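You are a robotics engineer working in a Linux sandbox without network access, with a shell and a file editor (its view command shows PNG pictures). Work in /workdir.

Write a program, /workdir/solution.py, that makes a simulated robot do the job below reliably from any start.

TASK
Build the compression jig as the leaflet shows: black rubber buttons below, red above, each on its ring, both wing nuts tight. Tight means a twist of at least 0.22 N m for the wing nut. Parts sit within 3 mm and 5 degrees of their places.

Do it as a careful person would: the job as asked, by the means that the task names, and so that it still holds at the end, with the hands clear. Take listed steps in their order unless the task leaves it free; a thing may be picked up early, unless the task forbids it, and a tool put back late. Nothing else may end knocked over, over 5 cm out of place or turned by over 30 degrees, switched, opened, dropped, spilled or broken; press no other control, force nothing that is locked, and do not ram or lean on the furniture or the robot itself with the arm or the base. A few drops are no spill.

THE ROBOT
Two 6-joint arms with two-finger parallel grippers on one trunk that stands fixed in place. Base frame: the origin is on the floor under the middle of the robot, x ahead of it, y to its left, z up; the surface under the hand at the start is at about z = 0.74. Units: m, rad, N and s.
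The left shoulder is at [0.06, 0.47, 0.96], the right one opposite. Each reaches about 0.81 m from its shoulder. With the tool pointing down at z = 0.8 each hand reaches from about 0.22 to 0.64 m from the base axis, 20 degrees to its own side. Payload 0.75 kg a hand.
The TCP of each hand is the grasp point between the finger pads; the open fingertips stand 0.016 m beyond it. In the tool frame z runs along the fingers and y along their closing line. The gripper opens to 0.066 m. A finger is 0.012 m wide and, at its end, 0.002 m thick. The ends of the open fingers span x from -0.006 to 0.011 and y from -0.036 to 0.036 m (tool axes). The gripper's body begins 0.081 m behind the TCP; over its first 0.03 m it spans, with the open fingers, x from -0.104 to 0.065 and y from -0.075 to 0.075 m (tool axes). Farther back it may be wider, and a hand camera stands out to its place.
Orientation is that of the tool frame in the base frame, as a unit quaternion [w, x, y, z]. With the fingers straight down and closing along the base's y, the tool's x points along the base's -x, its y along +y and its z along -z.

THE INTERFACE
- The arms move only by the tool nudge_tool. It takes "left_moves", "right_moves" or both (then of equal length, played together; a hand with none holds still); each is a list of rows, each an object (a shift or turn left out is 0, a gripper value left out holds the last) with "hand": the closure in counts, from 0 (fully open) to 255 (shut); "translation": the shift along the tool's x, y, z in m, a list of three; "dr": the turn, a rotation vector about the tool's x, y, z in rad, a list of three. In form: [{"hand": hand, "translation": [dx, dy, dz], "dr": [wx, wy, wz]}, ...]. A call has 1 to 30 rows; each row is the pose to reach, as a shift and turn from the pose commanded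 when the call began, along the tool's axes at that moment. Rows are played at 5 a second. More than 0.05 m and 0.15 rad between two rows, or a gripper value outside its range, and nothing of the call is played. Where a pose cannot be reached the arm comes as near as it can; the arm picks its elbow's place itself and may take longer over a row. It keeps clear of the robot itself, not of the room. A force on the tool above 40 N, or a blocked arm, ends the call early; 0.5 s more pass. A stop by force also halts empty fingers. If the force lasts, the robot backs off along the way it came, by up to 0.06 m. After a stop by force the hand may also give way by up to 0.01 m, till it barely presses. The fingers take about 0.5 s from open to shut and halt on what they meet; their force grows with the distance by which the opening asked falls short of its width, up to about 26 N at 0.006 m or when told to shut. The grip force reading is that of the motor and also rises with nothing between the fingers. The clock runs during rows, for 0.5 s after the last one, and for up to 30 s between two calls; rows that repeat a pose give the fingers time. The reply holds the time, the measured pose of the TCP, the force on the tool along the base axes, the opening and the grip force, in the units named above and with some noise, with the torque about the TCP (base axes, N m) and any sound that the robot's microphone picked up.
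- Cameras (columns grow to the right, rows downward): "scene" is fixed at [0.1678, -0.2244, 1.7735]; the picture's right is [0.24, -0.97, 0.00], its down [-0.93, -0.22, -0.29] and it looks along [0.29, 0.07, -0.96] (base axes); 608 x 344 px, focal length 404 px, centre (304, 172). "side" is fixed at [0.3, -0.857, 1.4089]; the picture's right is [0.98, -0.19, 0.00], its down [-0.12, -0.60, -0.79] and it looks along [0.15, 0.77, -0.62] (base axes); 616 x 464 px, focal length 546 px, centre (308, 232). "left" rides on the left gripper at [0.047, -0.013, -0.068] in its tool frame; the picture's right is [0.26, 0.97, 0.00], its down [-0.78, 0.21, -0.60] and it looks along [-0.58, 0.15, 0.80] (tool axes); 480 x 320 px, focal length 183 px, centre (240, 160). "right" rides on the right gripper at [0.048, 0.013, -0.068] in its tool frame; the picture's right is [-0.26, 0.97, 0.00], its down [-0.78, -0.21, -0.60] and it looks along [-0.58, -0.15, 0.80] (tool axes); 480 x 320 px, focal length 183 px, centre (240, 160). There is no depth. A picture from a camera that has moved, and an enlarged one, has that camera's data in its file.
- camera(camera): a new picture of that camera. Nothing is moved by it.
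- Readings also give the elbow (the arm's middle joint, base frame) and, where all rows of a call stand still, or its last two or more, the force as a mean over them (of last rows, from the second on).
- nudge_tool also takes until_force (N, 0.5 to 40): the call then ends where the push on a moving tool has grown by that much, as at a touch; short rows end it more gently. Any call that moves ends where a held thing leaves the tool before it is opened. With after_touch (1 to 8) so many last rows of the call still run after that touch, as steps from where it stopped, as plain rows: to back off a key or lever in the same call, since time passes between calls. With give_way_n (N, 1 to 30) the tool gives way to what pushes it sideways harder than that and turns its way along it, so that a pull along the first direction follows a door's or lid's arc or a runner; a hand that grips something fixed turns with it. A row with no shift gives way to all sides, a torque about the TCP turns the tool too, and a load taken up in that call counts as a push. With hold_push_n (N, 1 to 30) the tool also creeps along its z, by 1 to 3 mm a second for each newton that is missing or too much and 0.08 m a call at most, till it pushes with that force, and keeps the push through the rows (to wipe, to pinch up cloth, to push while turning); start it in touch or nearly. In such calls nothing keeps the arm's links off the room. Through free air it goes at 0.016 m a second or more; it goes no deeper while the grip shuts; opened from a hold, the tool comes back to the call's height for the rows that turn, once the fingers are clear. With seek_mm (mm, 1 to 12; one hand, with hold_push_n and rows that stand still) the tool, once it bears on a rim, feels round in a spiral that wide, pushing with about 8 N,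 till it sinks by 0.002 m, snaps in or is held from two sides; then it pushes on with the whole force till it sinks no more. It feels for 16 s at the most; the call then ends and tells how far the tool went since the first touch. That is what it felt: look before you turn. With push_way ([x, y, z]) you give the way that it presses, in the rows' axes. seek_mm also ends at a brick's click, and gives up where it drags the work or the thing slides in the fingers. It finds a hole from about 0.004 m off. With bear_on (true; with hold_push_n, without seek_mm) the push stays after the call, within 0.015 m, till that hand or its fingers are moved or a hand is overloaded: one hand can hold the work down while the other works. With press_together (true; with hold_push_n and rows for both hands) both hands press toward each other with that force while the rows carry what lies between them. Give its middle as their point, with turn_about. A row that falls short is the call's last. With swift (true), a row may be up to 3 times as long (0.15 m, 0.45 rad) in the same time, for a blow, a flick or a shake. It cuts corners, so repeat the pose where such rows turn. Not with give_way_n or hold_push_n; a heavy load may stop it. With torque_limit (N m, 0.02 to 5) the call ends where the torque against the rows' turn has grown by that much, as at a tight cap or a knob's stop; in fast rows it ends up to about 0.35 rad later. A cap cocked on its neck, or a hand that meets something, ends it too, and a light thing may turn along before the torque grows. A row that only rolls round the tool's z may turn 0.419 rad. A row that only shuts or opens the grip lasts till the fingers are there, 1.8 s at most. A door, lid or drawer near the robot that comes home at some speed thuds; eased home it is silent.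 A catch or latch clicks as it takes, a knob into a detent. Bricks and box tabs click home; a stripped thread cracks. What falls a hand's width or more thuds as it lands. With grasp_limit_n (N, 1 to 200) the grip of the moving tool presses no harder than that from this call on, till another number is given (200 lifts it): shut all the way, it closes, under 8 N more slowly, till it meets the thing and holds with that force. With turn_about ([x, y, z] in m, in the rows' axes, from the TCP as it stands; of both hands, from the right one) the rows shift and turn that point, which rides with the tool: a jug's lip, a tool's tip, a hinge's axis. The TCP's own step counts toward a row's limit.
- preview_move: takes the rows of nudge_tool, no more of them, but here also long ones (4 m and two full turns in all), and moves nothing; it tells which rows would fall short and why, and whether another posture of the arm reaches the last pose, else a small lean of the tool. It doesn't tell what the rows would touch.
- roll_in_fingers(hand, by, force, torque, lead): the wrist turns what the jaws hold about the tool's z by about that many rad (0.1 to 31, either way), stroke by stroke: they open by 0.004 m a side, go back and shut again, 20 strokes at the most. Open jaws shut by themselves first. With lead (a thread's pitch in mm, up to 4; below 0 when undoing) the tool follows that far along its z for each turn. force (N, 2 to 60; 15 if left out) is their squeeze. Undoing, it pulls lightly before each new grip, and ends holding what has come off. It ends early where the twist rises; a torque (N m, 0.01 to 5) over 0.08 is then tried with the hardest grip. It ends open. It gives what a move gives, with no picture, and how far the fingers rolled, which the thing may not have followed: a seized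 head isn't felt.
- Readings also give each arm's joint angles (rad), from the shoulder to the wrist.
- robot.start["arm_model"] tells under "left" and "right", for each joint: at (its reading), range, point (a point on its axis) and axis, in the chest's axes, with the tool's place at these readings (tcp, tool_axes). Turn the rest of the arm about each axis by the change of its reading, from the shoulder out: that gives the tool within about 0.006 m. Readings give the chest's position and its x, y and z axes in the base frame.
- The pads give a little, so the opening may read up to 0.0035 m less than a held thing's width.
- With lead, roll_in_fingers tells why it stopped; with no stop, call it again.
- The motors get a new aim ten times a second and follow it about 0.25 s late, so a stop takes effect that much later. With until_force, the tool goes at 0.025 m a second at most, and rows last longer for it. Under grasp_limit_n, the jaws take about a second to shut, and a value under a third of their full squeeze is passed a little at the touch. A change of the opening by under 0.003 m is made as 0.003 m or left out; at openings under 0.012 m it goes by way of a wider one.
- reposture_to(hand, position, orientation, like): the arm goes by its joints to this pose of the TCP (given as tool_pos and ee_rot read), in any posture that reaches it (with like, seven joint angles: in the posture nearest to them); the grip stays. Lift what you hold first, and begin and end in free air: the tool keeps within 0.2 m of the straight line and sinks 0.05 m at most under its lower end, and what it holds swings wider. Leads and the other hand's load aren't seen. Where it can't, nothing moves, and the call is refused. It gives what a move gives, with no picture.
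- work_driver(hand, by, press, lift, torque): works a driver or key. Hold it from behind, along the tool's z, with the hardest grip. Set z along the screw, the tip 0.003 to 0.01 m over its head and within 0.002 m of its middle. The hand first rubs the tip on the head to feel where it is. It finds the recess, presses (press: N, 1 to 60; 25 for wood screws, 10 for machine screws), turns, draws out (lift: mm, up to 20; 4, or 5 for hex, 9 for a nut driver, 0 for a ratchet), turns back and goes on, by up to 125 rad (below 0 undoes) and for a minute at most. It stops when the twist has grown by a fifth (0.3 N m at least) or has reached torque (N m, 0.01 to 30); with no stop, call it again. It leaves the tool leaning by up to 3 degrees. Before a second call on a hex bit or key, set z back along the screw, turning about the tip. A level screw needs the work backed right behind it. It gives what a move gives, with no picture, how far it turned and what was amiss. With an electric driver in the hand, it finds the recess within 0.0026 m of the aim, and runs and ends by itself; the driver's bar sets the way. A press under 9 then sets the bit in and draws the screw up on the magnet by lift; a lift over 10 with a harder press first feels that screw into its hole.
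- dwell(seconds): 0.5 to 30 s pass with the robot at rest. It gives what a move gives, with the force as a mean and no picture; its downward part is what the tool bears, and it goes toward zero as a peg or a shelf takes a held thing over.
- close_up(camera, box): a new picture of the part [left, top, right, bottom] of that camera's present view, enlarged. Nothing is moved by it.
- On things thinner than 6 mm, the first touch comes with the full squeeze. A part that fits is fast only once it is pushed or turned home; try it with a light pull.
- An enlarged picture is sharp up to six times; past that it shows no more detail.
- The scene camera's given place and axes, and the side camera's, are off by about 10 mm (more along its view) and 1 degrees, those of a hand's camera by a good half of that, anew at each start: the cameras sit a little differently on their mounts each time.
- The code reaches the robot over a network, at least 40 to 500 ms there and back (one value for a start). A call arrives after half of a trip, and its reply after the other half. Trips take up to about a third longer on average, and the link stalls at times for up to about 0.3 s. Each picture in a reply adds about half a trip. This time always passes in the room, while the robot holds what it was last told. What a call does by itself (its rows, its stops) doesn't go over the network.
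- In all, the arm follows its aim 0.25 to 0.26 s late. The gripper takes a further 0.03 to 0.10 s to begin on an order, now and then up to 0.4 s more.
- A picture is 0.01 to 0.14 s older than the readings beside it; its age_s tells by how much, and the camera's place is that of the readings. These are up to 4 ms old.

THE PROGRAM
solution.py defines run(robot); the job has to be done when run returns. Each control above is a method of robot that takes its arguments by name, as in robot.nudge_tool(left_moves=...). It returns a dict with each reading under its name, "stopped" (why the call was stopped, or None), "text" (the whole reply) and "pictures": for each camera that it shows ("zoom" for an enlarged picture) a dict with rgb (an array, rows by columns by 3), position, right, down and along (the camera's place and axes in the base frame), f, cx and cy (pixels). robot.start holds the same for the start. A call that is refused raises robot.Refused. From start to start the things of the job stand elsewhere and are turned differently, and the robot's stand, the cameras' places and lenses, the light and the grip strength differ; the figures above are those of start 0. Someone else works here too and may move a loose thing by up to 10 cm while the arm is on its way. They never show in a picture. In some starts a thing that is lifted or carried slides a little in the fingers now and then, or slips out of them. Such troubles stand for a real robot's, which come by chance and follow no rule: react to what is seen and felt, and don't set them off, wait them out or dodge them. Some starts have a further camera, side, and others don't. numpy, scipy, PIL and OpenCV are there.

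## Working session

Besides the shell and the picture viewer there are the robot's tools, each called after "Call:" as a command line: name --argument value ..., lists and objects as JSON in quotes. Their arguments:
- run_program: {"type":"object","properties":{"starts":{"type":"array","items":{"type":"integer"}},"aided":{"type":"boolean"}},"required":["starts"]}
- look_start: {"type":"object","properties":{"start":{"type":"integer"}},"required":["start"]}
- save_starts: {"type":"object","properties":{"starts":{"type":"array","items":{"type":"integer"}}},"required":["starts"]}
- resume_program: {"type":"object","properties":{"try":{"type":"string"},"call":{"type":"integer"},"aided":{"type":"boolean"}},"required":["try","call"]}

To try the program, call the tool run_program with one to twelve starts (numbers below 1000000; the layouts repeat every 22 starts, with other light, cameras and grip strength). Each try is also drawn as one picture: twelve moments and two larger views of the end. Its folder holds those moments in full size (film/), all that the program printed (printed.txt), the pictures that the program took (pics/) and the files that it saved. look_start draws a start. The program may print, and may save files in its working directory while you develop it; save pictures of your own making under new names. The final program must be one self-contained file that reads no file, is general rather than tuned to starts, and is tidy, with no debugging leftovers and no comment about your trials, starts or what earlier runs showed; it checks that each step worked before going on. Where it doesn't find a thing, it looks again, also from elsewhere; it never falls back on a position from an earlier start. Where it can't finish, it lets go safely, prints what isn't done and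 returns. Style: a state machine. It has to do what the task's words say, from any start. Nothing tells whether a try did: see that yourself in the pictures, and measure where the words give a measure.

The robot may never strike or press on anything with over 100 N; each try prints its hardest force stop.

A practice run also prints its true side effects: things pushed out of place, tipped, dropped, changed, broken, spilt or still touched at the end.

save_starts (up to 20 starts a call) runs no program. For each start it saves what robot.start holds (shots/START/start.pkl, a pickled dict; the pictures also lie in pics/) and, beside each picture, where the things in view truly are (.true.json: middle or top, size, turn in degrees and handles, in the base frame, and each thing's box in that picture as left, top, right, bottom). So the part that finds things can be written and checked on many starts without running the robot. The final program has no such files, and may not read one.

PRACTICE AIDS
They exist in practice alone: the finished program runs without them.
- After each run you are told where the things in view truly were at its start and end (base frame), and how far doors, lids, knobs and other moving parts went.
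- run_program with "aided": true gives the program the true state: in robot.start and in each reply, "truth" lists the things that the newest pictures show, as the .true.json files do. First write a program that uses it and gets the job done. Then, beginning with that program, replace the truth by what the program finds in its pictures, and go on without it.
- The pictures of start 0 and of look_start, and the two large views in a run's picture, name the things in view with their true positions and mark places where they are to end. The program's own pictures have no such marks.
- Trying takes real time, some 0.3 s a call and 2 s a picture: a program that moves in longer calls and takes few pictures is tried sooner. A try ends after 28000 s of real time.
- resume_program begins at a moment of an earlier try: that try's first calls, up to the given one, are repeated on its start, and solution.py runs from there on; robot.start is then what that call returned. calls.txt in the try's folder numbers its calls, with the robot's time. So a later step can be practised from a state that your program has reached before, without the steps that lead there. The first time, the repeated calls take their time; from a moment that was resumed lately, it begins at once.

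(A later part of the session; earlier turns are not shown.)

```bash
cd /workdir && cat src/20_arm.py && cat dev/trace.py && cat dev/endpeek.py && cat dev/watch.py
```

```text
# ---------------------------------------------------------------- the arms

UPPER_ARM, ELBOW_BEND, FOREARM, HAND_LENGTH = 0.30585, 0.19596, 0.300, 0.19975
LEAST_BEND = 0.16
FLANGE = spin(1, PI / 2)
DOWN = np.diag([-1.0, 1.0, -1.0])
JOINT_LOW = np.array([-2.9, -1.7, 0.12, -2.9, 0.20, -2.95])
JOINT_HIGH = np.array([2.9, 1.21, 2.9, 2.9, 2.10, 2.95])
WRIST, SHORT_REACH = [3, 4, 5], [1, 3, 4, 5]
FULL_OPENING = 0.066
FINGERTIP = np.array([3.4, 0, 15.05]) * MM
NOMINAL_MOUNT = {
    "left": pose([47.6 * MM, -12.6 * MM, -68.5 * MM],
                 proper([[.2563, -.7759, -.5765], [.9666, .2059, .1526], [0, -.5963, .8027]])),
    "right": pose([47.4 * MM, 12.7 * MM, -67.4 * MM],
                  proper([[-.2563, -.7757, -.5767], [.9666, -.2056, -.1530], [0, -.5967, .8025]]))}


class Chain:
    """Kinematics of one arm; joint vectors and poses may be stacks."""

    def __init__(self, side):
        self.sign = 1 if side == "right" else -1
        self.shoulder = np.array([0.06, -0.47 * self.sign, 0.96])

    def links(self, q):
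        """Elbow, wrist centre and tool pose."""
        q, s = np.asarray(q, float), self.sign
        heading = spin(2, s * q[..., 0])
        elbow = self.shoulder + UPPER_ARM * (heading @ spin(1, q[..., 1] + ELBOW_BEND))[..., 2]
        forearm = heading @ spin(1, q[..., 1] + q[..., 2] - PI / 2)
        wrist = elbow + FOREARM * forearm[..., 0]
        R = forearm @ spin(0, s * q[..., 3]) @ spin(1, q[..., 4]) @ spin(0, s * q[..., 5]) @ FLANGE
        return elbow, wrist, pose(wrist + HAND_LENGTH * R[..., 2], R)

    def forward(self, q):
        return self.links(q)[2]

    def inverse(self, T):
        """Joints for a tool pose, elbow up; for a pose out of reach, those that come nearest."""
        s = self.sign
        w = T[..., :3, 3] - HAND_LENGTH * T[..., :3, 2] - self.shoulder
        d = norm(w, axis=-1)
        heading = np.arctan2(w[..., 1], w[..., 0])
        rise = np.arcsin(w[..., 2] / d)
        d = np.minimum(d, (UPPER_ARM + FOREARM) * np.cos(LEAST_BEND / 2 - 0.005))
        upper = np.arccos(np.clip((UPPER_ARM ** 2 + d * d - FOREARM ** 2) / (2 * UPPER_ARM * d), -1, 1))
        lower = np.arccos(np.clip((FOREARM ** 2 + d * d - UPPER_ARM ** 2) / (2 * FOREARM * d), -1, 1))
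        lift, pitch = PI / 2 - rise - upper - ELBOW_BEND, lower - rise
        M = np.swapaxes(spin(2, heading) @ spin(1, pitch), -1, -2) @ T[..., :3, :3] @ FLANGE.T
        return np.stack([s * heading, lift, pitch + PI / 2 - lift,
                         s * np.arctan2(M[..., 1, 0], -M[..., 2, 0]),
                         np.arccos(np.clip(M[..., 0, 0], -1, 1)),
                         s * np.arctan2(M[..., 0, 1], M[..., 0, 2])], -1)

    def weight_torques(self, q, payload):
        """Roughly the torque (N m) that gravity puts on each joint."""
        elbow, wrist, tool = self.links(q + np.vstack([np.zeros(6), 1e-5 * np.eye(6)]))
        hand = tool[:, 2] @ [-0.01, 0, -0.12, 1]
        energy = 9.81 * (0.85 * elbow[:, 2] + 0.44 * wrist[:, 2] + 0.72 * hand + payload * tool[:, 2, 3])
        return (energy[0] - energy[1:]) / 1e-5


class Slack:
    """Learns how far each soft joint rests from its aim: offset, sag under load and friction."""

    def __init__(self):
        self.state = np.array([[0, 0, 6], [0, 2.6, 15], [0, 3.8, 7.5], [0, 24, 3], [0, 14, 2], [0, 0, 3]]) * 1e-3
        spread = np.array([[2, 0, 3], [3, 1, 5], [3, 1, 3], [3, 20, 2], [3, 20, 2], [3, 0, 2]]) * 1e-3
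        self.covariance = np.array([np.diag(s ** 2) for s in spread])

    @staticmethod
    def terms(torques, way):
        return np.c_[np.ones(6), torques, -way]

    def lag(self, torques, way):
        return (self.state * self.terms(torques, way)).sum(1)

    def learn(self, torques, way, lag, joints, drift):
        for j, h in zip(np.flatnonzero(joints), self.terms(torques, way)[joints]):
            P = self.covariance[j] + np.diag([drift ** 2, 1e-9, 1e-8])
            gain = P @ h / (h @ P @ h + 0.002 ** 2)
            self.state[j] += gain * np.clip(lag[j] - h @ self.state[j], -0.012, 0.012)
            self.covariance[j] = P - np.outer(gain, h @ P)


class Arm:
    """One arm. Its public poses and joints are true ones: readings plus calibrated offsets."""

    def __init__(self, robot, side):
        self.robot, self.side, self.chain, self.slack = robot, side, Chain(side), Slack()
        self.offsets = np.zeros(6)
        self.mount = NOMINAL_MOUNT[side].copy()
        self.opening, self.payload, self.free_twists = FULL_OPENING, 0.0, [0.15]
        self.wide = robot.camera(camera=side)["pictures"][side]
        self.take(robot.start)
        self.aim = self.read.copy()
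        self.aim_known = False

    # readings

    def take(self, reply):
        """Fuses the coarse joint readings with the finer reading of the tool's place."""
        self.reply = reply
        w, x, y, z = self.reading("ee_rot")
        tool = pose(self.reading("tool_pos"), Rotation.from_quat([x, y, z, w]).as_matrix())
        joints = self.reading("joint angles")[[0, 1, 3, 4, 5, 6]]
        weights = np.array([5, 5, 5, 1, 1, 1])
        miss, J = jacobian(lambda q: difference(self.chain.forward(q), tool) * weights, joints)
        self.read = joints - np.linalg.solve(J.T @ J + np.eye(6), J.T @ miss)

    def reading(self, name):
        return np.array(self.reply[f"{self.side}_{name}"], float)

    @property
    def q(self):
        return self.read + self.offsets

    @property
    def tool(self):
        return self.chain.forward(self.q)

    @property
    def width(self):
        return float(self.reading("grip_width"))

    def reaches(self, q, margin=0.0):
        read = q - self.offsets
        stretched = q[..., 2] < ELBOW_BEND + LEAST_BEND + margin
        return ((read > JOINT_LOW) & (read < JOINT_HIGH)).all(-1) & ~stretched

    # motion

    def play(self, aims, opening=None, **options):
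        """Sends joint aims as rows; returns why the robot stopped early, if it did."""
        if opening is not None:
            self.opening = float(np.clip(opening, 0, FULL_OPENING))
        counts = int(round(255 * (1 - self.opening / FULL_OPENING)))
        for first in range(0, len(aims), 30):
            batch = np.array(aims[first:first + 30])
            steps = inv(self.chain.forward(self.aim)) @ self.chain.forward(batch)
            rows = [{"translation": S[:3, 3].tolist(), "dr": rot_log(S[:3, :3]).tolist(), "hand": counts}
                    for S in steps]
            self.take(self.robot.nudge_tool(**{f"{self.side}_moves": rows}, **options))
            self.aim = batch[-1]
            if self.reply["stopped"]:
                self.aim, self.aim_known = self.read.copy(), False
                return self.reply["stopped"]
        return None

    def aim_for(self, read, way=np.zeros(6)):
        """The aim under which the joints come to these readings when they move that way."""
        return read - self.slack.lag(self.chain.weight_torques(read, self.payload), way)

    def spaced(self, waypoints, pace, turn):
        """Joint rows from here through the waypoints, eased at the end.

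        A stretched arm goes slowly, since the drag in its shoulder and elbow then reads as a great force.
        """
        knots = np.vstack([self.q, waypoints])
        dense = np.vstack([np.linspace(a, b, 8, endpoint=False) for a, b in zip(knots, knots[1:])] + [knots[-1]])
        tools = self.chain.forward(dense)
        shifts = norm(np.diff(tools[:, :3, 3], axis=0), axis=1)
        turns = norm(rot_log(np.swapaxes(tools[:-1, :3, :3], 1, 2) @ tools[1:, :3, :3]), axis=1)
        folds = abs(np.diff(dense[:, 1:3], axis=0) / [1, 1.5]).max(1)
        fold = np.interp(dense[1:, 2] - ELBOW_BEND, [0.33, 0.5, 0.65, 0.9], [0.01, 0.022, 0.06, 0.3])
        length = np.r_[0, np.cumsum(np.max([shifts / pace, turns / turn, folds / fold], axis=0) + 1e-9)]
        count = int(length[-1] + 0.6) + 1
        steps = np.ones(count)
        steps[-1] = 0.4
        marks = np.cumsum(steps) / steps.sum() * length[-1]
        return np.array([np.interp(marks, length, dense[:, j]) for j in range(6)]).T

    def follow(self, waypoints, pace=0.03, turn=0.11, opening=None, free=True, relax=True, **options):
        """Moves through joint waypoints, leading each joint by its sag and friction."""
        start = self.read
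        path = self.spaced(waypoints, pace, turn) - self.offsets
        way, aims = np.zeros(6), []
        for before, after in zip(np.vstack([start, path]), path):
            way = np.where(abs(after - before) > 1e-4, np.sign(after - before), way)
            if not aims:
                aims.append(self.aim_for(before, 0.7 * way))
            aims.append(self.aim_for(after, way))
        push = aims[-1]
        aims.append(push)
        if relax:
            aims.append(self.aim_for(path[-1]))
        known = self.aim_known
        if turn > 0.12:
            options["swift"] = True
        stopped = self.play(self.bridged(aims, turn + 0.03), opening, **options)
        blocked = (self.tool - self.chain.forward(path[-1] + self.offsets))[2, 3] > 5 * MM and self.tool[2, 3] < 0.84
        if free and not stopped and not blocked:
            last = path[-1] - np.vstack([start, path])[max(len(path) - 3, 0)]
            moved = (last * way > 0.002) & ((self.read - start) * way > 0.001) | (last * way > 0.01)
            if known:
                drift = 0.0004 + 0.002 * min(norm(self.read - start), 1)
                self.slack.learn(self.chain.weight_torques(path[-1], self.payload), way, self.read - push, moved, drift)
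            else:
                self.aim = self.aim + (self.read - path[-1]) * moved
        return stopped

    def bridged(self, aims, turn):
        """The aims, with rows added wherever a step would be too long for the robot."""
        rows, before = [], self.aim
        for aim in aims:
            step = difference(self.chain.forward(aim), self.chain.forward(before))
            count = int(max(norm(step[:3]) / 0.046, norm(step[3:]) / turn)) + 1
            rows += list(np.linspace(before, aim, count + 1)[1:])
            before = aim
        return rows

    def line(self, goal, start=None):
        """Joint waypoints for a straight move of the tool."""
        start = self.tool if start is None else start
        step = difference(goal, start)
        count = int(max(norm(step[:3]) / 0.02, norm(step[3:]) / 0.2)) + 1
        return self.chain.inverse(np.array([twisted(start, step * k / count) for k in range(1, count + 1)]))

    def move(self, goal, **options):
        path = self.line(goal)
        if norm(difference(self.chain.forward(self.limited(path[-1])), goal)[:3]) > 12 * MM:
            raise Setback(f"the {self.side} arm cannot reach its goal")
        self.go(self.limited(path), **options)

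    def limited(self, q):
        """The joints q, unwound to the side where the arm is now and kept within their ranges."""
        path = np.unwrap(np.vstack([self.q, q]), axis=0)[1:].reshape(np.shape(q))
        return np.clip(path - self.offsets, JOINT_LOW - 0.08, JOINT_HIGH + 0.08 * (np.arange(6) != 1)) + self.offsets

    def go(self, waypoints, **options):
        """Like follow, for moves that nothing should stop."""
        stopped = self.follow(waypoints, **options)
        if stopped:
            raise Setback(f"the {self.side} arm was stopped: {stopped}")

    def travel(self, goal, relief, cloud, margin, **options):
        """Goes along a line in joint space, raised so that a cloud of points on the hand clears the relief."""
        if not self.aim_known:
            self.repose(self.q)
        end = self.chain.inverse(goal)
        line = np.linspace(self.q, end, int(abs(end - self.q).max() / 0.03) + 3)
        tools = self.chain.forward(line)
        points = carry(tools, cloud)
        clear = relief.clearance(points, coarse=True)
        near_ends = [max(clear[k], 4 * MM) + norm(points - points[k], axis=-1).max(1) / 3 for k in (0, -1)]
        lift = np.maximum(np.minimum(margin, np.minimum(*near_ends)) - clear, 0)
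        way = np.r_[0, np.cumsum(norm(np.diff(points, axis=0), axis=-1).max(1))]
        lift = (lift - np.maximum(abs(way - way[:, None]) - 25 * MM, 0)).max(1)
        lift = np.minimum(np.maximum.accumulate(lift), np.maximum.accumulate(lift[::-1])[::-1])
        raised = line + wrap(self.chain.inverse(shifted(tools, lift[:, None] * UP)) - line)
        self.go(self.limited(np.vstack([raised, end])), **options)

    def repose(self, q):
        """Goes to the joints q by the robot's own move, after which the aim is known exactly."""
        aim = self.aim_for(q - self.offsets)
        T = self.chain.forward(aim)
        x, y, z, w = Rotation.from_matrix(T[:3, :3]).as_quat().tolist()
        self.take(self.robot.reposture_to(hand=self.side, position=T[:3, 3].tolist(), orientation=[w, x, y, z],
                                          like=np.insert(aim, 2, 0).tolist()))
        self.aim, self.aim_known = aim, not self.reply["stopped"]

    def miss(self, goal, point, q=None):
        """How far a point of the tool is from where the goal puts it, and the turn that is left."""
        tool = self.chain.forward(self.q if q is None else q)
        return difference(tool @ pose(point), goal @ pose(point))

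    def nudge(self, goal, point, joints, **options):
        """A small move with few joints: the sticky ones stay, at the price of a little lean."""
        weights = np.array([1, 1, 0.3, 0.004, 0.004, 0.07])
        q, chosen = self.q.copy(), np.eye(6)[joints]
        for _ in range(2):
            miss, J = jacobian(lambda x: self.miss(goal, point, q + x @ chosen) * weights, np.zeros(len(joints)))
            q -= np.linalg.solve(J.T @ J + 1e-7 * np.eye(len(joints)), J.T @ miss) @ chosen
        self.go([self.limited(q)], **options)

    def settle(self, goal, point=FINGERTIP, within=0.5 * MM, height=1.5 * MM, tries=6, **options):
        """Brings a point of the tool to where the goal puts it; the wrist does the last bit."""
        for _ in range(tries):
            miss = self.miss(goal, point)
            if norm(miss[:2]) > 3 * MM or norm(miss[3:5]) > 1.5 * DEG:
                self.move(goal, **options)
            elif abs(miss[2]) > height:
                self.nudge(goal, point, SHORT_REACH, **options)
            elif norm(miss[:2]) > within or abs(miss[5]) > within / 0.1:
                self.nudge(shifted(goal, UP * miss[2]), point, WRIST, **options)
            else:
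                break

    def roll(self, angle):
        """Turns the hand clockwise, seen from behind, with the last joint alone."""
        angles = np.linspace(0, self.chain.sign * angle, int(abs(angle) / 0.33) + 2)[1:]
        stopped = self.play(self.aim + np.outer(angles, np.eye(6)[5]), swift=True)
        if stopped:
            raise Setback(f"the {self.side} hand was stopped: {stopped}")

    def grip(self, opening, rows=3, **options):
        self.play([self.aim] * rows, opening, **options)
        return self.width

< truncated lines 303-336 >
...rist_force'), 'T', r('wrist_torque'), 'w', r('grip_width', 1e3), 'q', r('joint angles', 1, 3), (out['stopped'] or '')[:90], file=FULL, flush=True)
            if out.get('pictures'): G['truth'] = out.get('truth') or []
            if out.get('stopped'): say('  STOP', name, out['stopped'])
            if 'sound' in out.get('text', '').lower() or 'thud' in out.get('text', ''): say('  SOUND', [l for l in out['text'].split('\n') if 'ound' in l or 'thud' in l])
            if 'short' in out.get('text', ''): say('  SHORT', [l[:200] for l in out['text'].split('\n') if 'short' in l])
            return out
        return g
LOG, FULL = open('trace.txt', 'a'), open('full.txt', 'a')
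def say(*a): print('%4.0f #%d' % (G['t'], G['calls']), *a, file=LOG, flush=True)
def err(kind, T):
    c = [t for t in G['truth'] if KIND.get(t['name'].split()[0]) == kind]
    if not c: return ''
    t = min(c, key=lambda t: norm(T[:3, 3] - t['centre'])); e = (T[:3, 3] - t['centre']) * 1e3
    if kind == 'base': return 'err%s yaw%.1f' % (e[:2], wrap(yaw_of(T) / DEG - t['yaw'], 90))
    return 'err%s tilt%.0f/%.0f' % (e, lean_of(T) / DEG, min(t['tilt'], 180 - t['tilt'])) if norm(e) < 40 else 'notruth'
def shot(name, v, items, others=()):
    im = v.rgb.copy(); G['n'] += 1
    for (shape, T), c in zip(items, [(255, 0, 0), (0, 200, 0), (0, 0, 255)] * 9):
        for u in v.outline(shape, T, others, gap=6)[1]: im[int(u[1] + .5):int(u[1] + 2.5), int(u[0] + .5):int(u[0] + 2.5)] = c
    cv2.imwrite('s%04d_%s.jpg' % (G['calls'], name), im[..., ::-1])
    VIEWS.append((G['calls'], name, v.camera, v.f, v.centre, [(T) for _, T in items], G['truth'], [(name_of(s), T) for s, T in others], v.blockers[0][1], LAST['width'], LAST.get('base')))
VIEWS = []
def name_of(shape): return ([k for k, s in SHAPES.items() if s is shape] + ['x'])[0]
def wrapf(owner, name, after=None, before=None):
    f = owner[name] if isinstance(owner, dict) else getattr(owner, name)
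    def g(*a, **k):
        if before: before(*a, **k)
        out = f(*a, **k)
        if after: after(out, *a, **k)
        return out
    g.__name__ = name
    owner.__setitem__(name, g) if isinstance(owner, dict) else setattr(owner, name, g)
LAST = {}
def _look(v, arm, *a, **k): LAST['width'] = arm.width; LAST['view'] = v; LAST['fits'] = []
wrapf(Arm, 'look', _look)
def _fit(out, self, sights, *a, **k):
    self.others = sights[0][2]
    if sights[0][1] is not SHAPES['stud'] and sights[0][1] not in RIM_LINES: LAST.setdefault('fits', []).append(self)
wrapf(Fit, '__init__', _fit)
def best(T=None):
    F = [f for f in LAST['fits'] if T is None or np.allclose(f.pose[:3, :3], T[:3, :3])] or LAST['fits']
    return max(F, key=lambda f: f.trust) if F else None
def seen(tag, kind, T=None, extra=''):
    f = best(T)
    if f is None: say('  ', tag, kind, 'NO FIT'); shot(tag + '_' + kind, LAST['view'], []); return
    shot(tag + '_' + kind, LAST['view'], [(SHAPES[kind], f.pose)], f.others)
    say('  ', tag, kind, 'trust%.2f' % f.trust, extra or '%s %s' % (f.pose[:3, 3] * 1e3, err(kind, f.pose)))
def guarded(owner, name, report):
    f = getattr(owner, name)
    def g(*a, **k):
        try: out = f(*a, **k)
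        except Setback: report(None, *a, **k); raise
        report(out, *a, **k); return out
    setattr(owner, name, g)
guarded(Builder, 'sight_base', lambda o, b, arm, *a: seen('base', 'base', o) or o is None or LAST.__setitem__('base', o))
guarded(Builder, 'sight_loose', lambda o, b, arm, t, again: seen('loose', t.kind, t.pose) or (o or 0) > .7 or say('     sure', o))
guarded(Builder, 'sight_seated', lambda o, b, arm, base, s: seen('seated', s.kind, None, o and 'off%s %s' % ((carry(inv(base), o.place) - s.place) * 1e3, err(s.kind, o.pose))))
guarded(Builder, 'sight_nut', lambda o, b, arm, base, t: seen('nut', 'nut', None, o is not None and 'foot %.1f inbase%s yaw%.0f h%.2f %s' % (o[1] * 1e3, carry(inv(base), o[0][:3, 3]) * 1e3, yaw_of(t.seat.pose) / DEG, t.height * 1e3, err('nut', o[0]))))
guarded(Builder, 'sight_stack', lambda o, b, arm, base, s: seen('stack', 'plate', None, o is not None and 'turn %.1f %s' % (wrap(yaw_of(o) - yaw_of(base)) / DEG, err('base', o))))
def _roll(o, arm, a):
    if arm.width > .03: return
    tz = arm.reading('wrist_torque')[2]; x = ''
    if tz > .3 and OPTS.get('watch', 0):
        b = G['builder']; seat = min(b.slack_nuts(), key=lambda s: norm(carry(b.bench.base.pose, s.place) - arm.tool[:3, 3])); v = arm.look(carry(b.bench.base.pose, seat.place), .06); B = LAST['base']
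        fb = best_fit(v, SHAPES['base'], [B @ pose(seat.place * [1, 0, 0], spin(2, -k * 4 * DEG)) @ pose(-seat.place * [1, 0, 0]) for k in range(8)], .004, [.003] * 3 + [.01, .01, .1], b.obstructions(arm, arm.tool))
        shot('roll', v, [(SHAPES['base'], fb.pose)]); x = 'base yaw %.1f (%.2f) true %s' % (wrap(yaw_of(fb.pose) - yaw_of(B)) / DEG, fb.trust, [(t['name'][:4], t['yaw']) for t in G['truth'] if t['name'][:4] in ('wing', 'comp')])
    say('     roll %.0f' % (a / DEG), 'Tz', tz, 'q6 %.0f lag %.3f' % (arm.q[5] / DEG, arm.aim[5] - arm.read[5]), 'w%.1f' % (arm.width * 1e3), x)
wrapf(Arm, 'roll', _roll)
def _held(o, l, *a):
    if o is None: return say('   held: width', l.arm.width * 1e3)
    seen('held', l.kind, None, 'H%s pitch%.0f w%.1f %s%s' % (l.held[:3, 3] * 1e3, l.grip.angle(l.held) / DEG, l.arm.width * 1e3, err(l.kind, l.pose),
         ' inbase%s' % (carry(inv(LAST['base']), carry(l.arm.tool, l.foot)) * 1e3) if 'base' in LAST and norm(l.pose[:3, 3] - LAST['base'][:3, 3]) < .12 else ''))
guarded(Load, 'sight', _held)
wrapf(Calibration, 'add_view', lambda o, c, arm: seen('cal', 'base', None, '%s off%s mount%s res%.1f %s' % (arm.side, arm.offsets * 1e3, difference(arm.mount, NOMINAL_MOUNT[arm.side])[:3] * 1e3, abs(c.misses(c.solution)[27:]).max() if c.sightings else -1, err('base', c.base))))
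def _take(b, arm, grip, tool, t): say('   take', t.kind, arm.side, 'grip', GRIPS[t.kind].index(grip) if grip in GRIPS[t.kind] else 'scoop%s w%.0f sink%.0f bank%.0f tipz%.1f' % (np.array(grip.closing), grip.width * 1e3, grip.sink * 1e3, grip.bank[2, 1] / DEG, carry(tool, grip.fingers)[:, 2].min() * 1e3), 'lean%.0f' % (np.arcsin(tool[2, 0]) / DEG), 'q', arm.chain.inverse(tool)); LAST['tool'] = tool
wrapf(Builder, 'take', before=_take)
def _shut(o, arm, f):
    if f < 12 or 8 < arm.width * 1e3 < 13: v = arm.look(FINGERTIP, 28 * MM, pose()); shot('shut_nut', v, [])
wrapf(Arm, 'shut', _shut)
wrapf(Arm, 'shut', lambda o, arm, f: say('   shut w%.1f' % (o * 1e3), 'miss', arm.miss(LAST['tool'], FINGERTIP)[:3] * 1e3 if 'tool' in LAST else ''))
def _settle(o, arm, goal, point=FINGERTIP, **k): say('   settled', arm.miss(goal, point) * [1e3, 1e3, 1e3, 57, 57, 57])
wrapf(Arm, 'settle', _settle)
_follow = Arm.follow
MOVES = []
def _fol(arm, waypoints, **k):
    start, aim0, st = arm.read.copy(), arm.aim.copy(), arm.slack.state.copy(); out = _follow(arm, waypoints, **k)
    MOVES.append(dict(call=G['calls'], side=arm.side, start=start, aim0=aim0, goal=np.array(waypoints)[-1] - arm.offsets, read=arm.read.copy(), aim=arm.aim.copy(), k=k, slack=st, payload=arm.payload, known=arm.aim_known, n=len(waypoints), offsets=arm.offsets.copy()))
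    return out
Arm.follow = _fol
def _end(b):
    t = b.robot.camera(camera='scene').get('truth') or []; B = [x for x in t if x['name'].startswith('compression')]
    if B:
        T = inv(pose(B[0]['centre'][:2] + [BASE_TOP], spin(2, B[0]['yaw'] * DEG)))
        say('   FINAL', ' '.join('%s%s' % (x['name'][:3], (carry(T, np.array(x['centre'])) * 1e3).round().astype(int).tolist()) for x in t if x is not B[0]).replace(', ', ','))
def _survey(o, b, *a):
    say('   survey', len(b.loose), [(t.kind, (t.place * 1e3).round().tolist(), e) for t in b.loose for e in [round(lean_of(t.pose) / DEG)] if e > 5 or t.place[2] < .755 or len(b.loose) < 6], 'base', state_of(b.base.pose) * [1e3, 1e3, 57.3])
wrapf(Bench, 'survey', _survey)
def snapshot(b):
    keep = [(o, o.robot) for o in [b, b.bench] + b.arms]
    for o, _ in keep: o.robot = None
    try:
        import io
        class P(pickle.Pickler):
            def persistent_id(s, o):
                if isinstance(o, Shape) and name_of(o) != 'x': return ('shape', name_of(o))
                if isinstance(o, Grip):
                    for k, gs in GRIPS.items():
                        if o in gs: return ('grip', k, gs.index(o))
                if isinstance(o, type) and o.__name__ in globals() and globals()[o.__name__] is o and o.__module__ == Builder.__module__: return ('class', o.__name__)
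        f = io.BytesIO(); route = b.route; b.route = None; wides = [a.wide for a in b.arms]; replies = [a.reply for a in b.arms]
        for a in b.arms: a.wide = {k: (v if k != 'rgb' else np.broadcast_to(np.uint8(0), (320, 480, 0))) for k, v in a.wide.items()}; a.reply = {k: v for k, v in a.reply.items() if k != 'pictures'}
        P(f).dump(b); b.route = route
        for a, w, r in zip(b.arms, wides, replies): a.wide, a.reply = w, r
        open('snap%04d.pkl' % G['calls'], 'wb').write(f.getvalue())
    except Exception as e: say('nosnap', repr(e))
    for o, r in keep: o.robot = r
def restore(data):
    import io
    class U(pickle.Unpickler):
        def persistent_load(s, p): return SHAPES[p[1]] if p[0] == 'shape' else GRIPS[p[1]][p[2]] if p[0] == 'grip' else globals()[p[1]]
    return U(io.BytesIO(data)).load()
def _state(name):
    def before(b):
        say(name.upper(), *([b.bench.open_seats()[0].kind] if name == 'choose' and b.bench.open_seats() else []))
        if name == 'choose': snapshot(b)
        if name == 'drag': say('   ', b.pull[0].side, 'shift', b.pull[3] * 1e3, 'from', state_of(b.bench.base.pose) * [1e3, 1e3, 57.3]); LAST['tool'] = b.pull[1]
        if name in ('seat', 'set_down'): say('    lean%.0f' % (np.arcsin(b.planned[2, 0]) / DEG), 'q', b.load.arm.chain.inverse(b.planned))
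        if name == 'recover' and b.setbacks > OPTS.get('setbacks', 99): raise KeyboardInterrupt
        if name == 'choose' and len(b.bench.built) >= OPTS.get('built', 99): raise KeyboardInterrupt
    wrapf(Builder, name, before=before)
for _n in 'survey calibrate choose drag fetch set_down seat inspect screw search search_jig recover finish give_up'.split(): _state(_n)
_init = Setback.__init__
Setback.__init__ = lambda s, m: (_init(s, m), say('!! SETBACK', m))[0]
OPTS = {}
_open = Bench.open_seats
Bench.open_seats = lambda s: [x for x in _open(s) if x.kind in getattr(s, 'only', [x.kind])]
Bench.missing = lambda s, kind: sum(x.kind == kind for x in _open(s))
def edge_choose(b):
    site = Site(b.arms, b.bench)
    if site.shortfall(site.start) > 0 and b.drags < 4: return G['choose'](b)
    snapshot(b)
    out = lambda t: (abs(carry(inv(b.bench.board.pose), t.place)[:2]) - BOARD_HALF).max()
    c = [t for t in b.bench.loose if t.kind == 'nut' and out(t) > -14 * MM]
    say('EDGE', [(t.kind, round(out(t) * 1e3)) for t in c])
    if not c:
        if G.get('checked'): return None
        G['checked'] = 1; return b.survey
    G['checked'] = 0; b.wanted = c[:1]; b.route = Route(b.arms, b.bench, c[0].kind, None, b.chance, ignore=b.wanted)
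    return b.fetch
def run(robot):
    tap = Tap(robot); t0 = time.process_time()
    try:
        if 'snap' in OPTS:
            import base64, zlib
            b = restore(zlib.decompress(base64.b64decode(OPTS['snap']))); G['calls'] = OPTS['call']
            for o in [b, b.bench] + b.arms: o.robot = tap
            b.bench.__dict__.setdefault('slab', b.bench.board); b.__dict__.setdefault('misses', 0)
            for a in b.arms: a.wide['rgb'] = np.zeros((320, 480, 3), np.uint8)
            b.survey = lambda first=[1]: (b.__dict__.pop('survey'), b.choose)[1]
        else:
            b = Builder(tap); mode = OPTS.get('modes', {}).get(int(round(robot.start['left_tool_pos'][0] * 1e3)), OPTS.get('mode'))
            if mode == 'tips': b.choose = lambda: tips_choose(b)
            elif mode == 'edge': G['choose'] = Builder.choose; Builder.choose = edge_choose
            elif mode: b.bench.only = mode.split()
        G['builder'] = b; b.run()
    except KeyboardInterrupt: say('STOPPED BY OPTS')
    except Exception: say(traceback.format_exc()); print('CRASH')
    try: _end(G['builder'])
    except Exception: say(traceback.format_exc())
    say('END cpu %.0f' % (time.process_time() - t0)); pickle.dump(VIEWS, open('views.pkl', 'wb')); pickle.dump(MOVES, open('moves.pkl', 'wb'))


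def true_offsets(truth):
    B = [x for x in truth if x['name'].startswith('compression jig base')]
    if not B: return {}
    base = pose(B[0]['centre'][:2] + [BASE_TOP], spin(2, B[0]['yaw'] * DEG)); out = {}
    for x in truth:
        if 'button' in x['name']:
            p = carry(inv(base), np.array(x['centre'])) * 1e3
            out['%s%+d' % (x['name'][0], round(p[0] / 36))] = (p[0] - 36 * round(p[0] / 36), p[1])
    return out


_end0 = _end
def _end(b):
    _end0(b)
    if b.bench.open_seats() or b.load: return
    arm = b.nearest_arm(b.bench.base.place); P = peepholes(arm, b.bench.base.pose, b.bench.relief()); out = {}
    for k in (0, 1, 2, 3, 5, 8):
        b.travel(arm, shifted(P[k], UP * 4 * MM), FULL_OPENING)
        out.update(true_offsets(b.robot.camera(camera=arm.side).get('truth') or []))
        if len(out) == 6: break
    say('   PEEK', k, ' '.join('%s[%.1f,%.1f]' % (k, *v) for k, v in sorted(out.items())))
    b.rise(arm, 70 * MM, pace=0.02); b.park_both()


def run(robot):
    t = [x for x in robot.camera(camera='scene')['truth']]
    B = [x for x in t if x['name'].startswith('compression jig base')][0]
    base = pose(B['centre'][:2] + [BASE_TOP], spin(2, B['yaw'] * DEG))
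    arm = Arm(robot, 'right')
    board = Thing('board', pose([0.395, -0.19, BOARD_TOP]))
    relief = Relief([board, Thing('beam', pose()), Thing('base', base), Thing('leaflet', pose([0.6, -0.235, TABLE]))] + [Thing(s.kind, base @ s.pose) for s in leaflet_seats()])
    robot.nudge_tool(right_moves=[dict(translation=[0, 0, -0.03]), dict(translation=[0, 0, -0.06], hand=0)])
    arm.take(robot.dwell(seconds=0.5)); arm.aim = arm.read.copy()
    P = peepholes(arm, base, relief); print(len(P))
    cloud = np.vstack([finger_points(FULL_OPENING), body_points('right')])
    arm.travel(shifted(P[0], UP * 8 * MM), relief, cloud, 40 * MM, opening=FULL_OPENING, pace=0.035, turn=0.22)
    for k in range(7):
        out = {}
        for cam in ('right', 'scene', 'side'):
            try:
                r = robot.camera(camera=cam)
            except robot.Refused:
                continue
            for x in r['truth']:
                if 'button' in x['name']:
                    p = carry(inv(base), np.array(x['centre'])) * 1e3
                    out['%s%+.0f' % (x['name'][0], p[0] / 36)] = (p[0] - 36 * round(p[0] / 36), p[1])
        view = arm.look(carry(base, UP * 16 * MM), 0.07)
        cv2.imwrite('u%d.png' % k, view.rgb[..., ::-1])
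        print(k, arm.reply.get('time'), ' '.join('%s[%.1f,%.1f]' % (k, *v) for k, v in sorted(out.items())))
        arm.take(robot.dwell(seconds=25))
```

```bash
cd /workdir && ls runs/050_start324/pics | tail -130 | grep png | tr '\n' ' '; cat dev/sheet.py; ls runs/050_start324/film
```

```text
726_zoom.png 730_zoom.png 735_zoom.png 736_zoom.png 738_zoom.png 747_zoom.png 749_zoom.png 750_zoom.png 752_zoom.png 760_zoom.png 767_zoom.png 772_zoom.png 773_zoom.png 775_zoom.png 782_zoom.png 784_zoom.png 790_zoom.png 799_zoom.png 801_zoom.png 802_zoom.png 806_zoom.png 811_zoom.png 816_zoom.png 817_zoom.png 819_zoom.png 828_zoom.png 831_zoom.png 837_zoom.png 844_zoom.png 847_zoom.png 848_zoom.png 850_zoom.png 855_zoom.png 860_zoom.png 862_zoom.png 865_zoom.png 869_zoom.png 876_zoom.png 881_scene.png 882_zoom.png 883_zoom.png 884_zoom.png 885_zoom.png 886_zoom.png 887_zoom.png 889_zoom.png 895_zoom.png 897_zoom.png 903_zoom.png 905_zoom.png 906_zoom.png 908_zoom.png 911_zoom.png 916_zoom.png 917_zoom.png 919_zoom.png 920_zoom.png 923_zoom.png 932_zoom.png 941_zoom.png 950_zoom.png 961_zoom.png 970_zoom.png 980_zoom.png 991_zoom.png import sys,glob,os,json,cv2,numpy as np
run,a,b,step,cols,sc=sys.argv[1],int(sys.argv[2]),int(sys.argv[3]),int(sys.argv[4]),int(sys.argv[5]),float(sys.argv[6])
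calls=[l.split() for l in open(f'/workdir/runs/{run}/calls.txt')]
shots=[(int(c[0]),float(c[1])) for c in calls if c[3] in('camera','close_up')]
ims=[]
nums=sorted({int(os.path.basename(f).split('_')[0]) for f in glob.glob(f'/workdir/runs/{run}/pics/*.png')})
for n in range(a,b+1):
    f=glob.glob(f'/workdir/runs/{run}/pics/{n:03d}_*.png')
    if not f: continue
    j=json.load(open(f[0][:-3]+'json'))
    if j['position'][2]>1.4 and len(sys.argv)<8: continue
    im=cv2.resize(cv2.imread(f[0]),(int(480*sc),int(320*sc)),interpolation=cv2.INTER_AREA)
    cv2.putText(im,'%d #%d %.0fs'%(n,*shots[nums.index(n)-1]),(3,12),0,.42,(255,0,255),1); ims.append(im)
ims=ims[::step]
while len(ims)%cols: ims.append(np.zeros_like(ims[0]))
cv2.imwrite('/workdir/pics/m.png',np.vstack([np.hstack(ims[k:k+cols]) for k in range(0,len(ims),cols)]))
00_0s.png
01_78s.png
02_140s.png
03_272s.png
04_519s.png
05_655s.png
06_807s.png
07_929s.png
08_1272s.png
09_1725s.png
10_1914s.png
11_2144s.png
```

```bash
cd /workdir && cat dev/replay.py | head -60; awk '$1>=858{printf "%s:%s:%s ", $1,$2,substr($4,1,1)}' runs/050_start324/calls.txt | fold -w 220; ls runs/050_start324/pics/*.png | wc -l; ls runs/050_start324/pics/ | grep png | sed 's/_.*//' | sort -n | tail -80 | tr '\n' ' '
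```

```text
exec(open('/workdir/dev/lib.py').read())
import json, time
from PIL import Image
def pic(run, n, cam='zoom'):
    p = 'runs/%s/pics/%03d_%s' % (run, n, cam); d = json.load(open(p + '.json')); d['rgb'] = np.array(Image.open(p + '.png').convert('RGB')); return d
class Replay:
    def __init__(s, run): s.run = run
    def at(s, n): s.n = n; return s
    def camera(s, camera): s.k = s.n; return dict(pictures=dict(scene=pic(s.run, s.n, 'scene')))
    def close_up(s, camera, box): s.k += 1; return dict(pictures=dict(zoom=pic(s.run, s.k)))
def fake_arms():
    arms = []
    for side in ('left', 'right'):
        a = Arm.__new__(Arm); a.side, a.chain, a.offsets, a.mount = side, Chain(side), np.zeros(6), NOMINAL_MOUNT[side]
        a.read = a.chain.inverse(pose([0.22, -0.66 * a.chain.sign, 0.95], spin(2, -50 * DEG * a.chain.sign) @ DOWN)); arms.append(a)
    return arms
858:1629.4:n 859:1629.5:c 860:1629.9:c 861:1634.2:n 862:1634.4:c 863:1634.7:c 864:1637.5:n 865:1637.7:c 866:1639.5:n 867:1642.0:n 868:1642.9:n 869:1644.4:n 870:1647.6:n 871:1648.5:n 872:1649.9:n 873:1652.6:n 874:1652.8:c
 875:1655.4:n 876:1657.9:n 877:1658.8:n 878:1660.4:n 879:1663.6:n 880:1664.7:n 881:1666.0:n 882:1668.8:n 883:1668.9:c 884:1671.5:n 885:1674.0:n 886:1675.0:n 887:1676.5:n 888:1679.2:n 889:1680.3:n 890:1681.6:n 891:1684.3:
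n 892:1684.5:c 893:1687.1:n 894:1688.6:n 895:1690.1:n 896:1692.6:n 897:1693.6:n 898:1695.1:n 899:1697.9:n 900:1699.0:n 901:1700.3:n 902:1703.1:n 903:1703.3:c 904:1705.9:n 905:1708.4:n 906:1709.3:n 907:1710.8:n 908:1714.1
:n 909:1715.2:n 910:1716.5:n 911:1719.2:n 912:1719.5:c 913:1722.2:n 914:1724.7:n 915:1725.6:n 916:1727.1:n 917:1729.8:n 918:1730.9:n 919:1732.2:n 920:1734.9:n 921:1735.1:c 922:1737.7:n 923:1739.3:n 924:1740.8:n 925:1743.
3:n 926:1744.2:n 927:1745.7:n 928:1749.0:n 929:1750.1:n 930:1751.4:n 931:1754.1:n 932:1754.3:c 933:1756.9:n 934:1758.5:n 935:1761.2:n 936:1762.1:n 937:1763.6:n 938:1766.3:n 939:1767.4:n 940:1768.7:n 941:1771.5:n 942:1771
.7:c 943:1774.3:n 944:1775.9:n 945:1777.4:n 946:1779.9:n 947:1780.8:n 948:1782.3:n 949:1785.0:n 950:1786.1:n 951:1787.5:n 952:1790.2:n 953:1790.3:c 954:1793.0:n 955:1794.5:n 956:1796.0:n 957:1798.5:n 958:1799.4:n 959:180
0.9:n 960:1803.6:n 961:1804.7:n 962:1806.0:n 963:1808.8:n 964:1808.9:c 965:1811.6:n 966:1813.1:n 967:1814.6:n 968:1817.1:n 969:1818.1:n 970:1819.0:n 971:1819.9:n 972:1820.8:n 973:1821.7:n 974:1822.6:n 975:1823.5:n 976:18
24.5:n 977:1825.4:n 978:1826.3:n 979:1827.2:n 980:1828.1:n 981:1829.0:n 982:1830.3:n 983:1833.0:n 984:1833.2:c 985:1835.8:n 986:1837.3:n 987:1839.8:n 988:1840.8:n 989:1841.7:n 990:1842.6:n 991:1843.5:n 992:1844.4:n 993:1
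845.3:n 994:1846.2:n 995:1847.1:n 996:1848.0:n 997:1849.0:n 998:1849.9:n 999:1850.1:c 1000:1851.2:n 1001:1851.3:c 1002:1852.4:n 1003:1852.6:c 1004:1854.1:n 1005:1856.2:n 1006:1861.7:n 1007:1868.0:n 1008:1868.2:c 1009:186
8.5:c 1010:1871.2:n 1011:1871.4:c 1012:1873.3:n 1013:1875.8:n 1014:1876.7:n 1015:1878.2:n 1016:1880.3:n 1017:1881.6:n 1018:1884.3:n 1019:1884.5:c 1020:1887.2:n 1021:1888.7:n 1022:1890.2:n 1023:1892.9:n 1024:1893.8:n 1025
:1895.4:n 1026:1898.1:n 1027:1899.2:n 1028:1900.5:n 1029:1903.2:n 1030:1903.4:c 1031:1906.0:n 1032:1907.6:n 1033:1909.1:n 1034:1911.6:n 1035:1912.5:n 1036:1914.0:n 1037:1916.8:n 1038:1918.0:n 1039:1919.3:n 1040:1922.0:n 
1041:1922.2:c 1042:1924.9:n 1043:1926.4:n 1044:1928.9:n 1045:1929.8:n 1046:1931.3:n 1047:1934.5:n 1048:1935.7:n 1049:1937.0:n 1050:1939.7:n 1051:1939.9:c 1052:1942.5:n 1053:1944.1:n 1054:1945.7:n 1055:1948.2:n 1056:1949.
1:n 1057:1950.6:n 1058:1953.3:n 1059:1954.4:n 1060:1955.7:n 1061:1958.4:n 1062:1958.6:c 1063:1961.3:n 1064:1962.8:n 1065:1965.3:n 1066:1966.2:n 1067:1967.7:n 1068:1970.4:n 1069:1971.5:n 1070:1972.8:n 1071:1975.5:n 1072:1
975.7:c 1073:1978.4:n 1074:1980.9:n 1075:1981.9:n 1076:1983.4:n 1077:1986.1:n 1078:1987.2:n 1079:1988.6:n 1080:1991.3:n 1081:1991.5:c 1082:1994.1:n 1083:1996.7:n 1084:1997.5:n 1085:1999.1:n 1086:2002.0:n 1087:2003.1:n 10
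88:2004.4:n 1089:2007.1:n 1090:2007.3:c 1091:2009.9:n 1092:2011.5:n 1093:2014.0:n 1094:2015.0:n 1095:2016.5:n 1096:2019.2:n 1097:2020.3:n 1098:2021.6:n 1099:2024.3:n 1100:2024.6:c 1101:2027.2:n 1102:2028.7:n 1103:2031.2:
n 1104:2032.2:n 1105:2033.7:n 1106:2036.4:n 1107:2037.5:n 1108:2038.8:n 1109:2041.5:n 1110:2041.7:c 1111:2044.6:n 1112:2046.1:n 1113:2048.8:n 1114:2049.8:n 1115:2050.7:n 1116:2051.7:n 1117:2052.6:n 1118:2053.5:n 1119:205
4.4:n 1120:2055.5:n 1121:2056.3:n 1122:2057.2:n 1123:2058.2:n 1124:2059.1:n 1125:2060.2:n 1126:2061.2:n 1127:2062.5:n 1128:2065.2:n 1129:2065.4:c 1130:2068.1:n 1131:2069.6:n 1132:2072.1:n 1133:2073.0:n 1134:2073.9:n 1135
:2074.8:n 1136:2075.7:n 1137:2076.6:n 1138:2077.5:n 1139:2078.9:n 1140:2079.8:n 1141:2080.8:n 1142:2081.7:n 1143:2082.6:n 1144:2083.5:n 1145:2084.4:n 1146:2085.7:n 1147:2088.4:n 1148:2088.6:c 1149:2091.2:n 1150:2093.8:n 
1151:2094.7:n 1152:2095.6:n 1153:2096.5:n 1154:2097.4:n 1155:2098.5:n 1156:2099.4:n 1157:2100.3:n 1158:2101.2:n 1159:2101.4:c 1160:2102.8:n 1161:2103.0:c 1162:2104.7:n 1163:2104.9:c 1164:2106.5:n 1165:2108.6:n 1166:2114.
9:n 1167:2120.4:n 1168:2120.6:c 1169:2121.0:c 1170:2124.2:n 1171:2124.4:c 1172:2126.4:n 1173:2128.9:n 1174:2129.8:n 1175:2130.9:n 1176:2132.3:n 1177:2132.5:c 1178:2134.1:n 1179:2134.3:c 1180:2135.3:n 1181:2135.5:c 1182:2
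136.9:n 1183:2139.0:n 1184:2144.4:n 372
790 799 801 802 806 811 816 817 819 828 831 837 844 847 848 850 855 860 862 865 869 876 881 882 883 884 885 886 887 889 895 897 903 905 906 908 911 916 917 919 920 923 932 941 950 961 970 980 991 1001 1012 1023 1044 1059 1061 1063 1068 1069 1071 1079 1090 1102 1112 1123 1133 1142 1151 1162 1172 1191 1210 1221 1223 1225 1230 1231 1234 1240 1242 1244 
```

```bash
cd /workdir && for r in runs/048_start*; do echo == $r; grep -E "SCREW|nut nut|PEEK|roll .*Tz 0\.[3-9]" $r/trace.txt | awk '/SCREW/{print prev; print; next} {prev=$0} /PEEK/{print}' | cut -c1-190; done | head -120
```

```text
== runs/048_start220

1216 #740 SCREW
1463 #894    nut nut trust0.84 foot 46.0 inbase[-70.4  -1.   55.5] yaw21 h45.96 err[-5.7  0.7  3. ] tilt0/0
1480 #906 SCREW
1463 #894    nut nut trust0.84 foot 46.0 inbase[-70.4  -1.   55.5] yaw21 h45.96 err[-5.7  0.7  3. ] tilt0/0
1492 #917 SCREW
1762 #1097      roll 6 Tz 0.76 q6 -4 lag 0.032 w15.5 
1766 #1100 SCREW
1796 #1119    PEEK 0 b+0[-1.0,0.0] b+1[0.0,0.7] b-1[-0.0,0.3] r+0[0.0,1.0] r+1[0.0,0.7] r-1[-1.0,0.3]
== runs/048_start223

 970 #623 SCREW
1180 #775    nut nut trust0.85 foot 45.3 inbase[-70.2   0.1  54.8] yaw-47 h45.64 err[-1.7 -3.3  0.6] tilt0/0
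1192 #783 SCREW
1412 #942      roll 6 Tz 0.69 q6 84 lag 0.021 w16.0 
1416 #945 SCREW
1460 #977    PEEK 0 b+0[0.5,0.9] b+1[-0.2,-0.5] b-1[0.2,0.5] r+0[-1.4,-0.3] r+1[1.2,-0.2] r-1[0.2,0.5]
== runs/048_start226

1066 #677 SCREW
1270 #822    nut nut trust0.81 foot 45.8 inbase[-70.4   3.3  55.7] yaw-108 h45.71 notruth
1284 #832 SCREW
1516 #1006      roll 6 Tz 0.54 q6 -79 lag -0.020 w15.7 
1519 #1009 SCREW
1561 #1033    PEEK 0 b+0[0.0,0.0] b+1[-0.2,0.1] b-1[1.2,1.6] r+0[0.5,0.9] r+1[-0.2,0.1] r-1[0.3,2.1]
== runs/048_start227

1086 #681 SCREW
1285 #813    nut nut trust0.85 foot 46.8 inbase[-69.8  -0.4  57. ] yaw-125 h46.23 err[1.5 0.9 2.6] tilt0/0
1304 #830 SCREW
1526 #991      roll 6 Tz 0.81 q6 45 lag 0.031 w16.5 
1530 #994 SCREW
1564 #1019    PEEK 0 b+0[-0.8,-0.6] b+1[-0.2,-0.6] b-1[-0.6,-0.0] r+0[-0.2,-1.4] r+1[-0.8,0.3] r-1[0.2,0.6]
== runs/048_start229

1085 #625 SCREW
1293 #751    nut nut trust0.88 foot 46.9 inbase[-70.1  -1.   57.7] yaw136 h45.82 notruth
1311 #763 SCREW
1597 #943      roll 6 Tz 0.58 q6 56 lag 0.021 w14.8 
1601 #946 SCREW
1651 #976    PEEK 0 b+0[0.0,0.0] b+1[0.1,-0.1] b-1[-0.1,0.1] r+0[1.4,0.0] r+1[1.5,-0.1] r-1[1.3,0.1]
== runs/048_start232

1477 #838 SCREW
1720 #984    nut nut trust0.84 foot 46.1 inbase[-70.7  -1.   56.1] yaw29 h45.92 notruth
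1741 #998 SCREW
1992 #1153      roll 6 Tz 0.88 q6 85 lag 0.032 w16.8 
1995 #1156 SCREW
2034 #1179    PEEK 0 b+0[0.1,-1.0] b+1[0.3,-1.2] b-1[0.8,0.3] r+0[0.1,-1.0] r+1[-0.7,-1.3] r-1[-0.1,-0.8]
== runs/048_start233

1137 #726 SCREW
1307 #842    nut nut trust0.82 foot 46.4 inbase[-69.9  -0.3  56.3] yaw20 h46.08 notruth
1322 #856 SCREW
1538 #1019      roll 6 Tz 0.64 q6 130 lag 0.023 w16.7 
1541 #1022 SCREW
1571 #1046    PEEK 0 b+0[0.0,0.0] b+1[0.7,-1.3] b-1[0.6,-0.5] r+0[1.1,-0.8] r+1[0.5,-0.3] r-1[0.5,0.5]
== runs/048_start234

1371 #801 SCREW
1596 #949    nut nut trust0.88 foot 46.0 inbase[-70.    0.4  55.7] yaw67 h45.79 err[ 2.  -1.8  2.4] tilt0/0
1610 #958 SCREW
1869 #1125      roll 6 Tz 0.6 q6 -3 lag 0.019 w15.7 
1873 #1128 SCREW
1910 #1153    PEEK 0 b+0[-0.8,0.6] b+1[-1.3,-0.5] b-1[-0.1,0.2] r+0[-0.8,0.6] r+1[-0.5,-1.0] r-1[-2.0,-0.9]
== runs/048_start235

1439 #832 SCREW
1671 #972    nut nut trust0.85 foot 45.8 inbase[-70.2  -2.4  56.3] yaw-117 h45.81 err[6.3 0.5 0.3] tilt0/0
1689 #983 SCREW
1947 #1141      roll 6 Tz 0.79 q6 14 lag 0.030 w16.7 
1951 #1144 SCREW
1986 #1165    PEEK 0 b+0[-0.8,0.7] b+1[-0.5,-0.4] b-1[-0.1,-0.4] r+0[-0.8,0.7] r+1[-1.3,0.3] r-1[-1.1,3.1]
== runs/048_start236
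== runs/048_start237

1051 #648 SCREW
1227 #765    nut nut trust0.86 foot 46.1 inbase[-69.9  -0.8  56.2] yaw35 h46.04 err[0.  3.1 3.5] tilt0/0
1247 #782 SCREW
1495 #965      roll 6 Tz 0.48 q6 14 lag 0.017 w15.4 
1498 #968 SCREW
1528 #988    PEEK 0 b+0[-0.3,0.9] b+1[0.1,-0.3] b-1[0.3,-0.7] r+0[0.0,0.0] r+1[0.1,-0.3] r-1[-0.1,0.3]
== runs/048_start241

1160 #730 SCREW
1366 #860    nut nut trust0.86 foot 46.2 inbase[-70.    0.   55.9] yaw-105 h46.21 err[-0.9 -4.8  1.7] tilt0/0
1386 #876 SCREW
1627 #1039      roll 6 Tz 0.73 q6 -42 lag 0.030 w15.6 
1630 #1042 SCREW
1664 #1065    PEEK 0 b+0[0.0,-0.0] b+1[-0.8,1.0] b-1[-0.3,0.9] r+0[-0.8,0.5] r+1[0.1,0.4] r-1[-0.9,0.1]
```

```bash
cd /workdir && python dev/sheet.py 050_start324 991 1244 1 6 0.62
```

```text
(no output)
```

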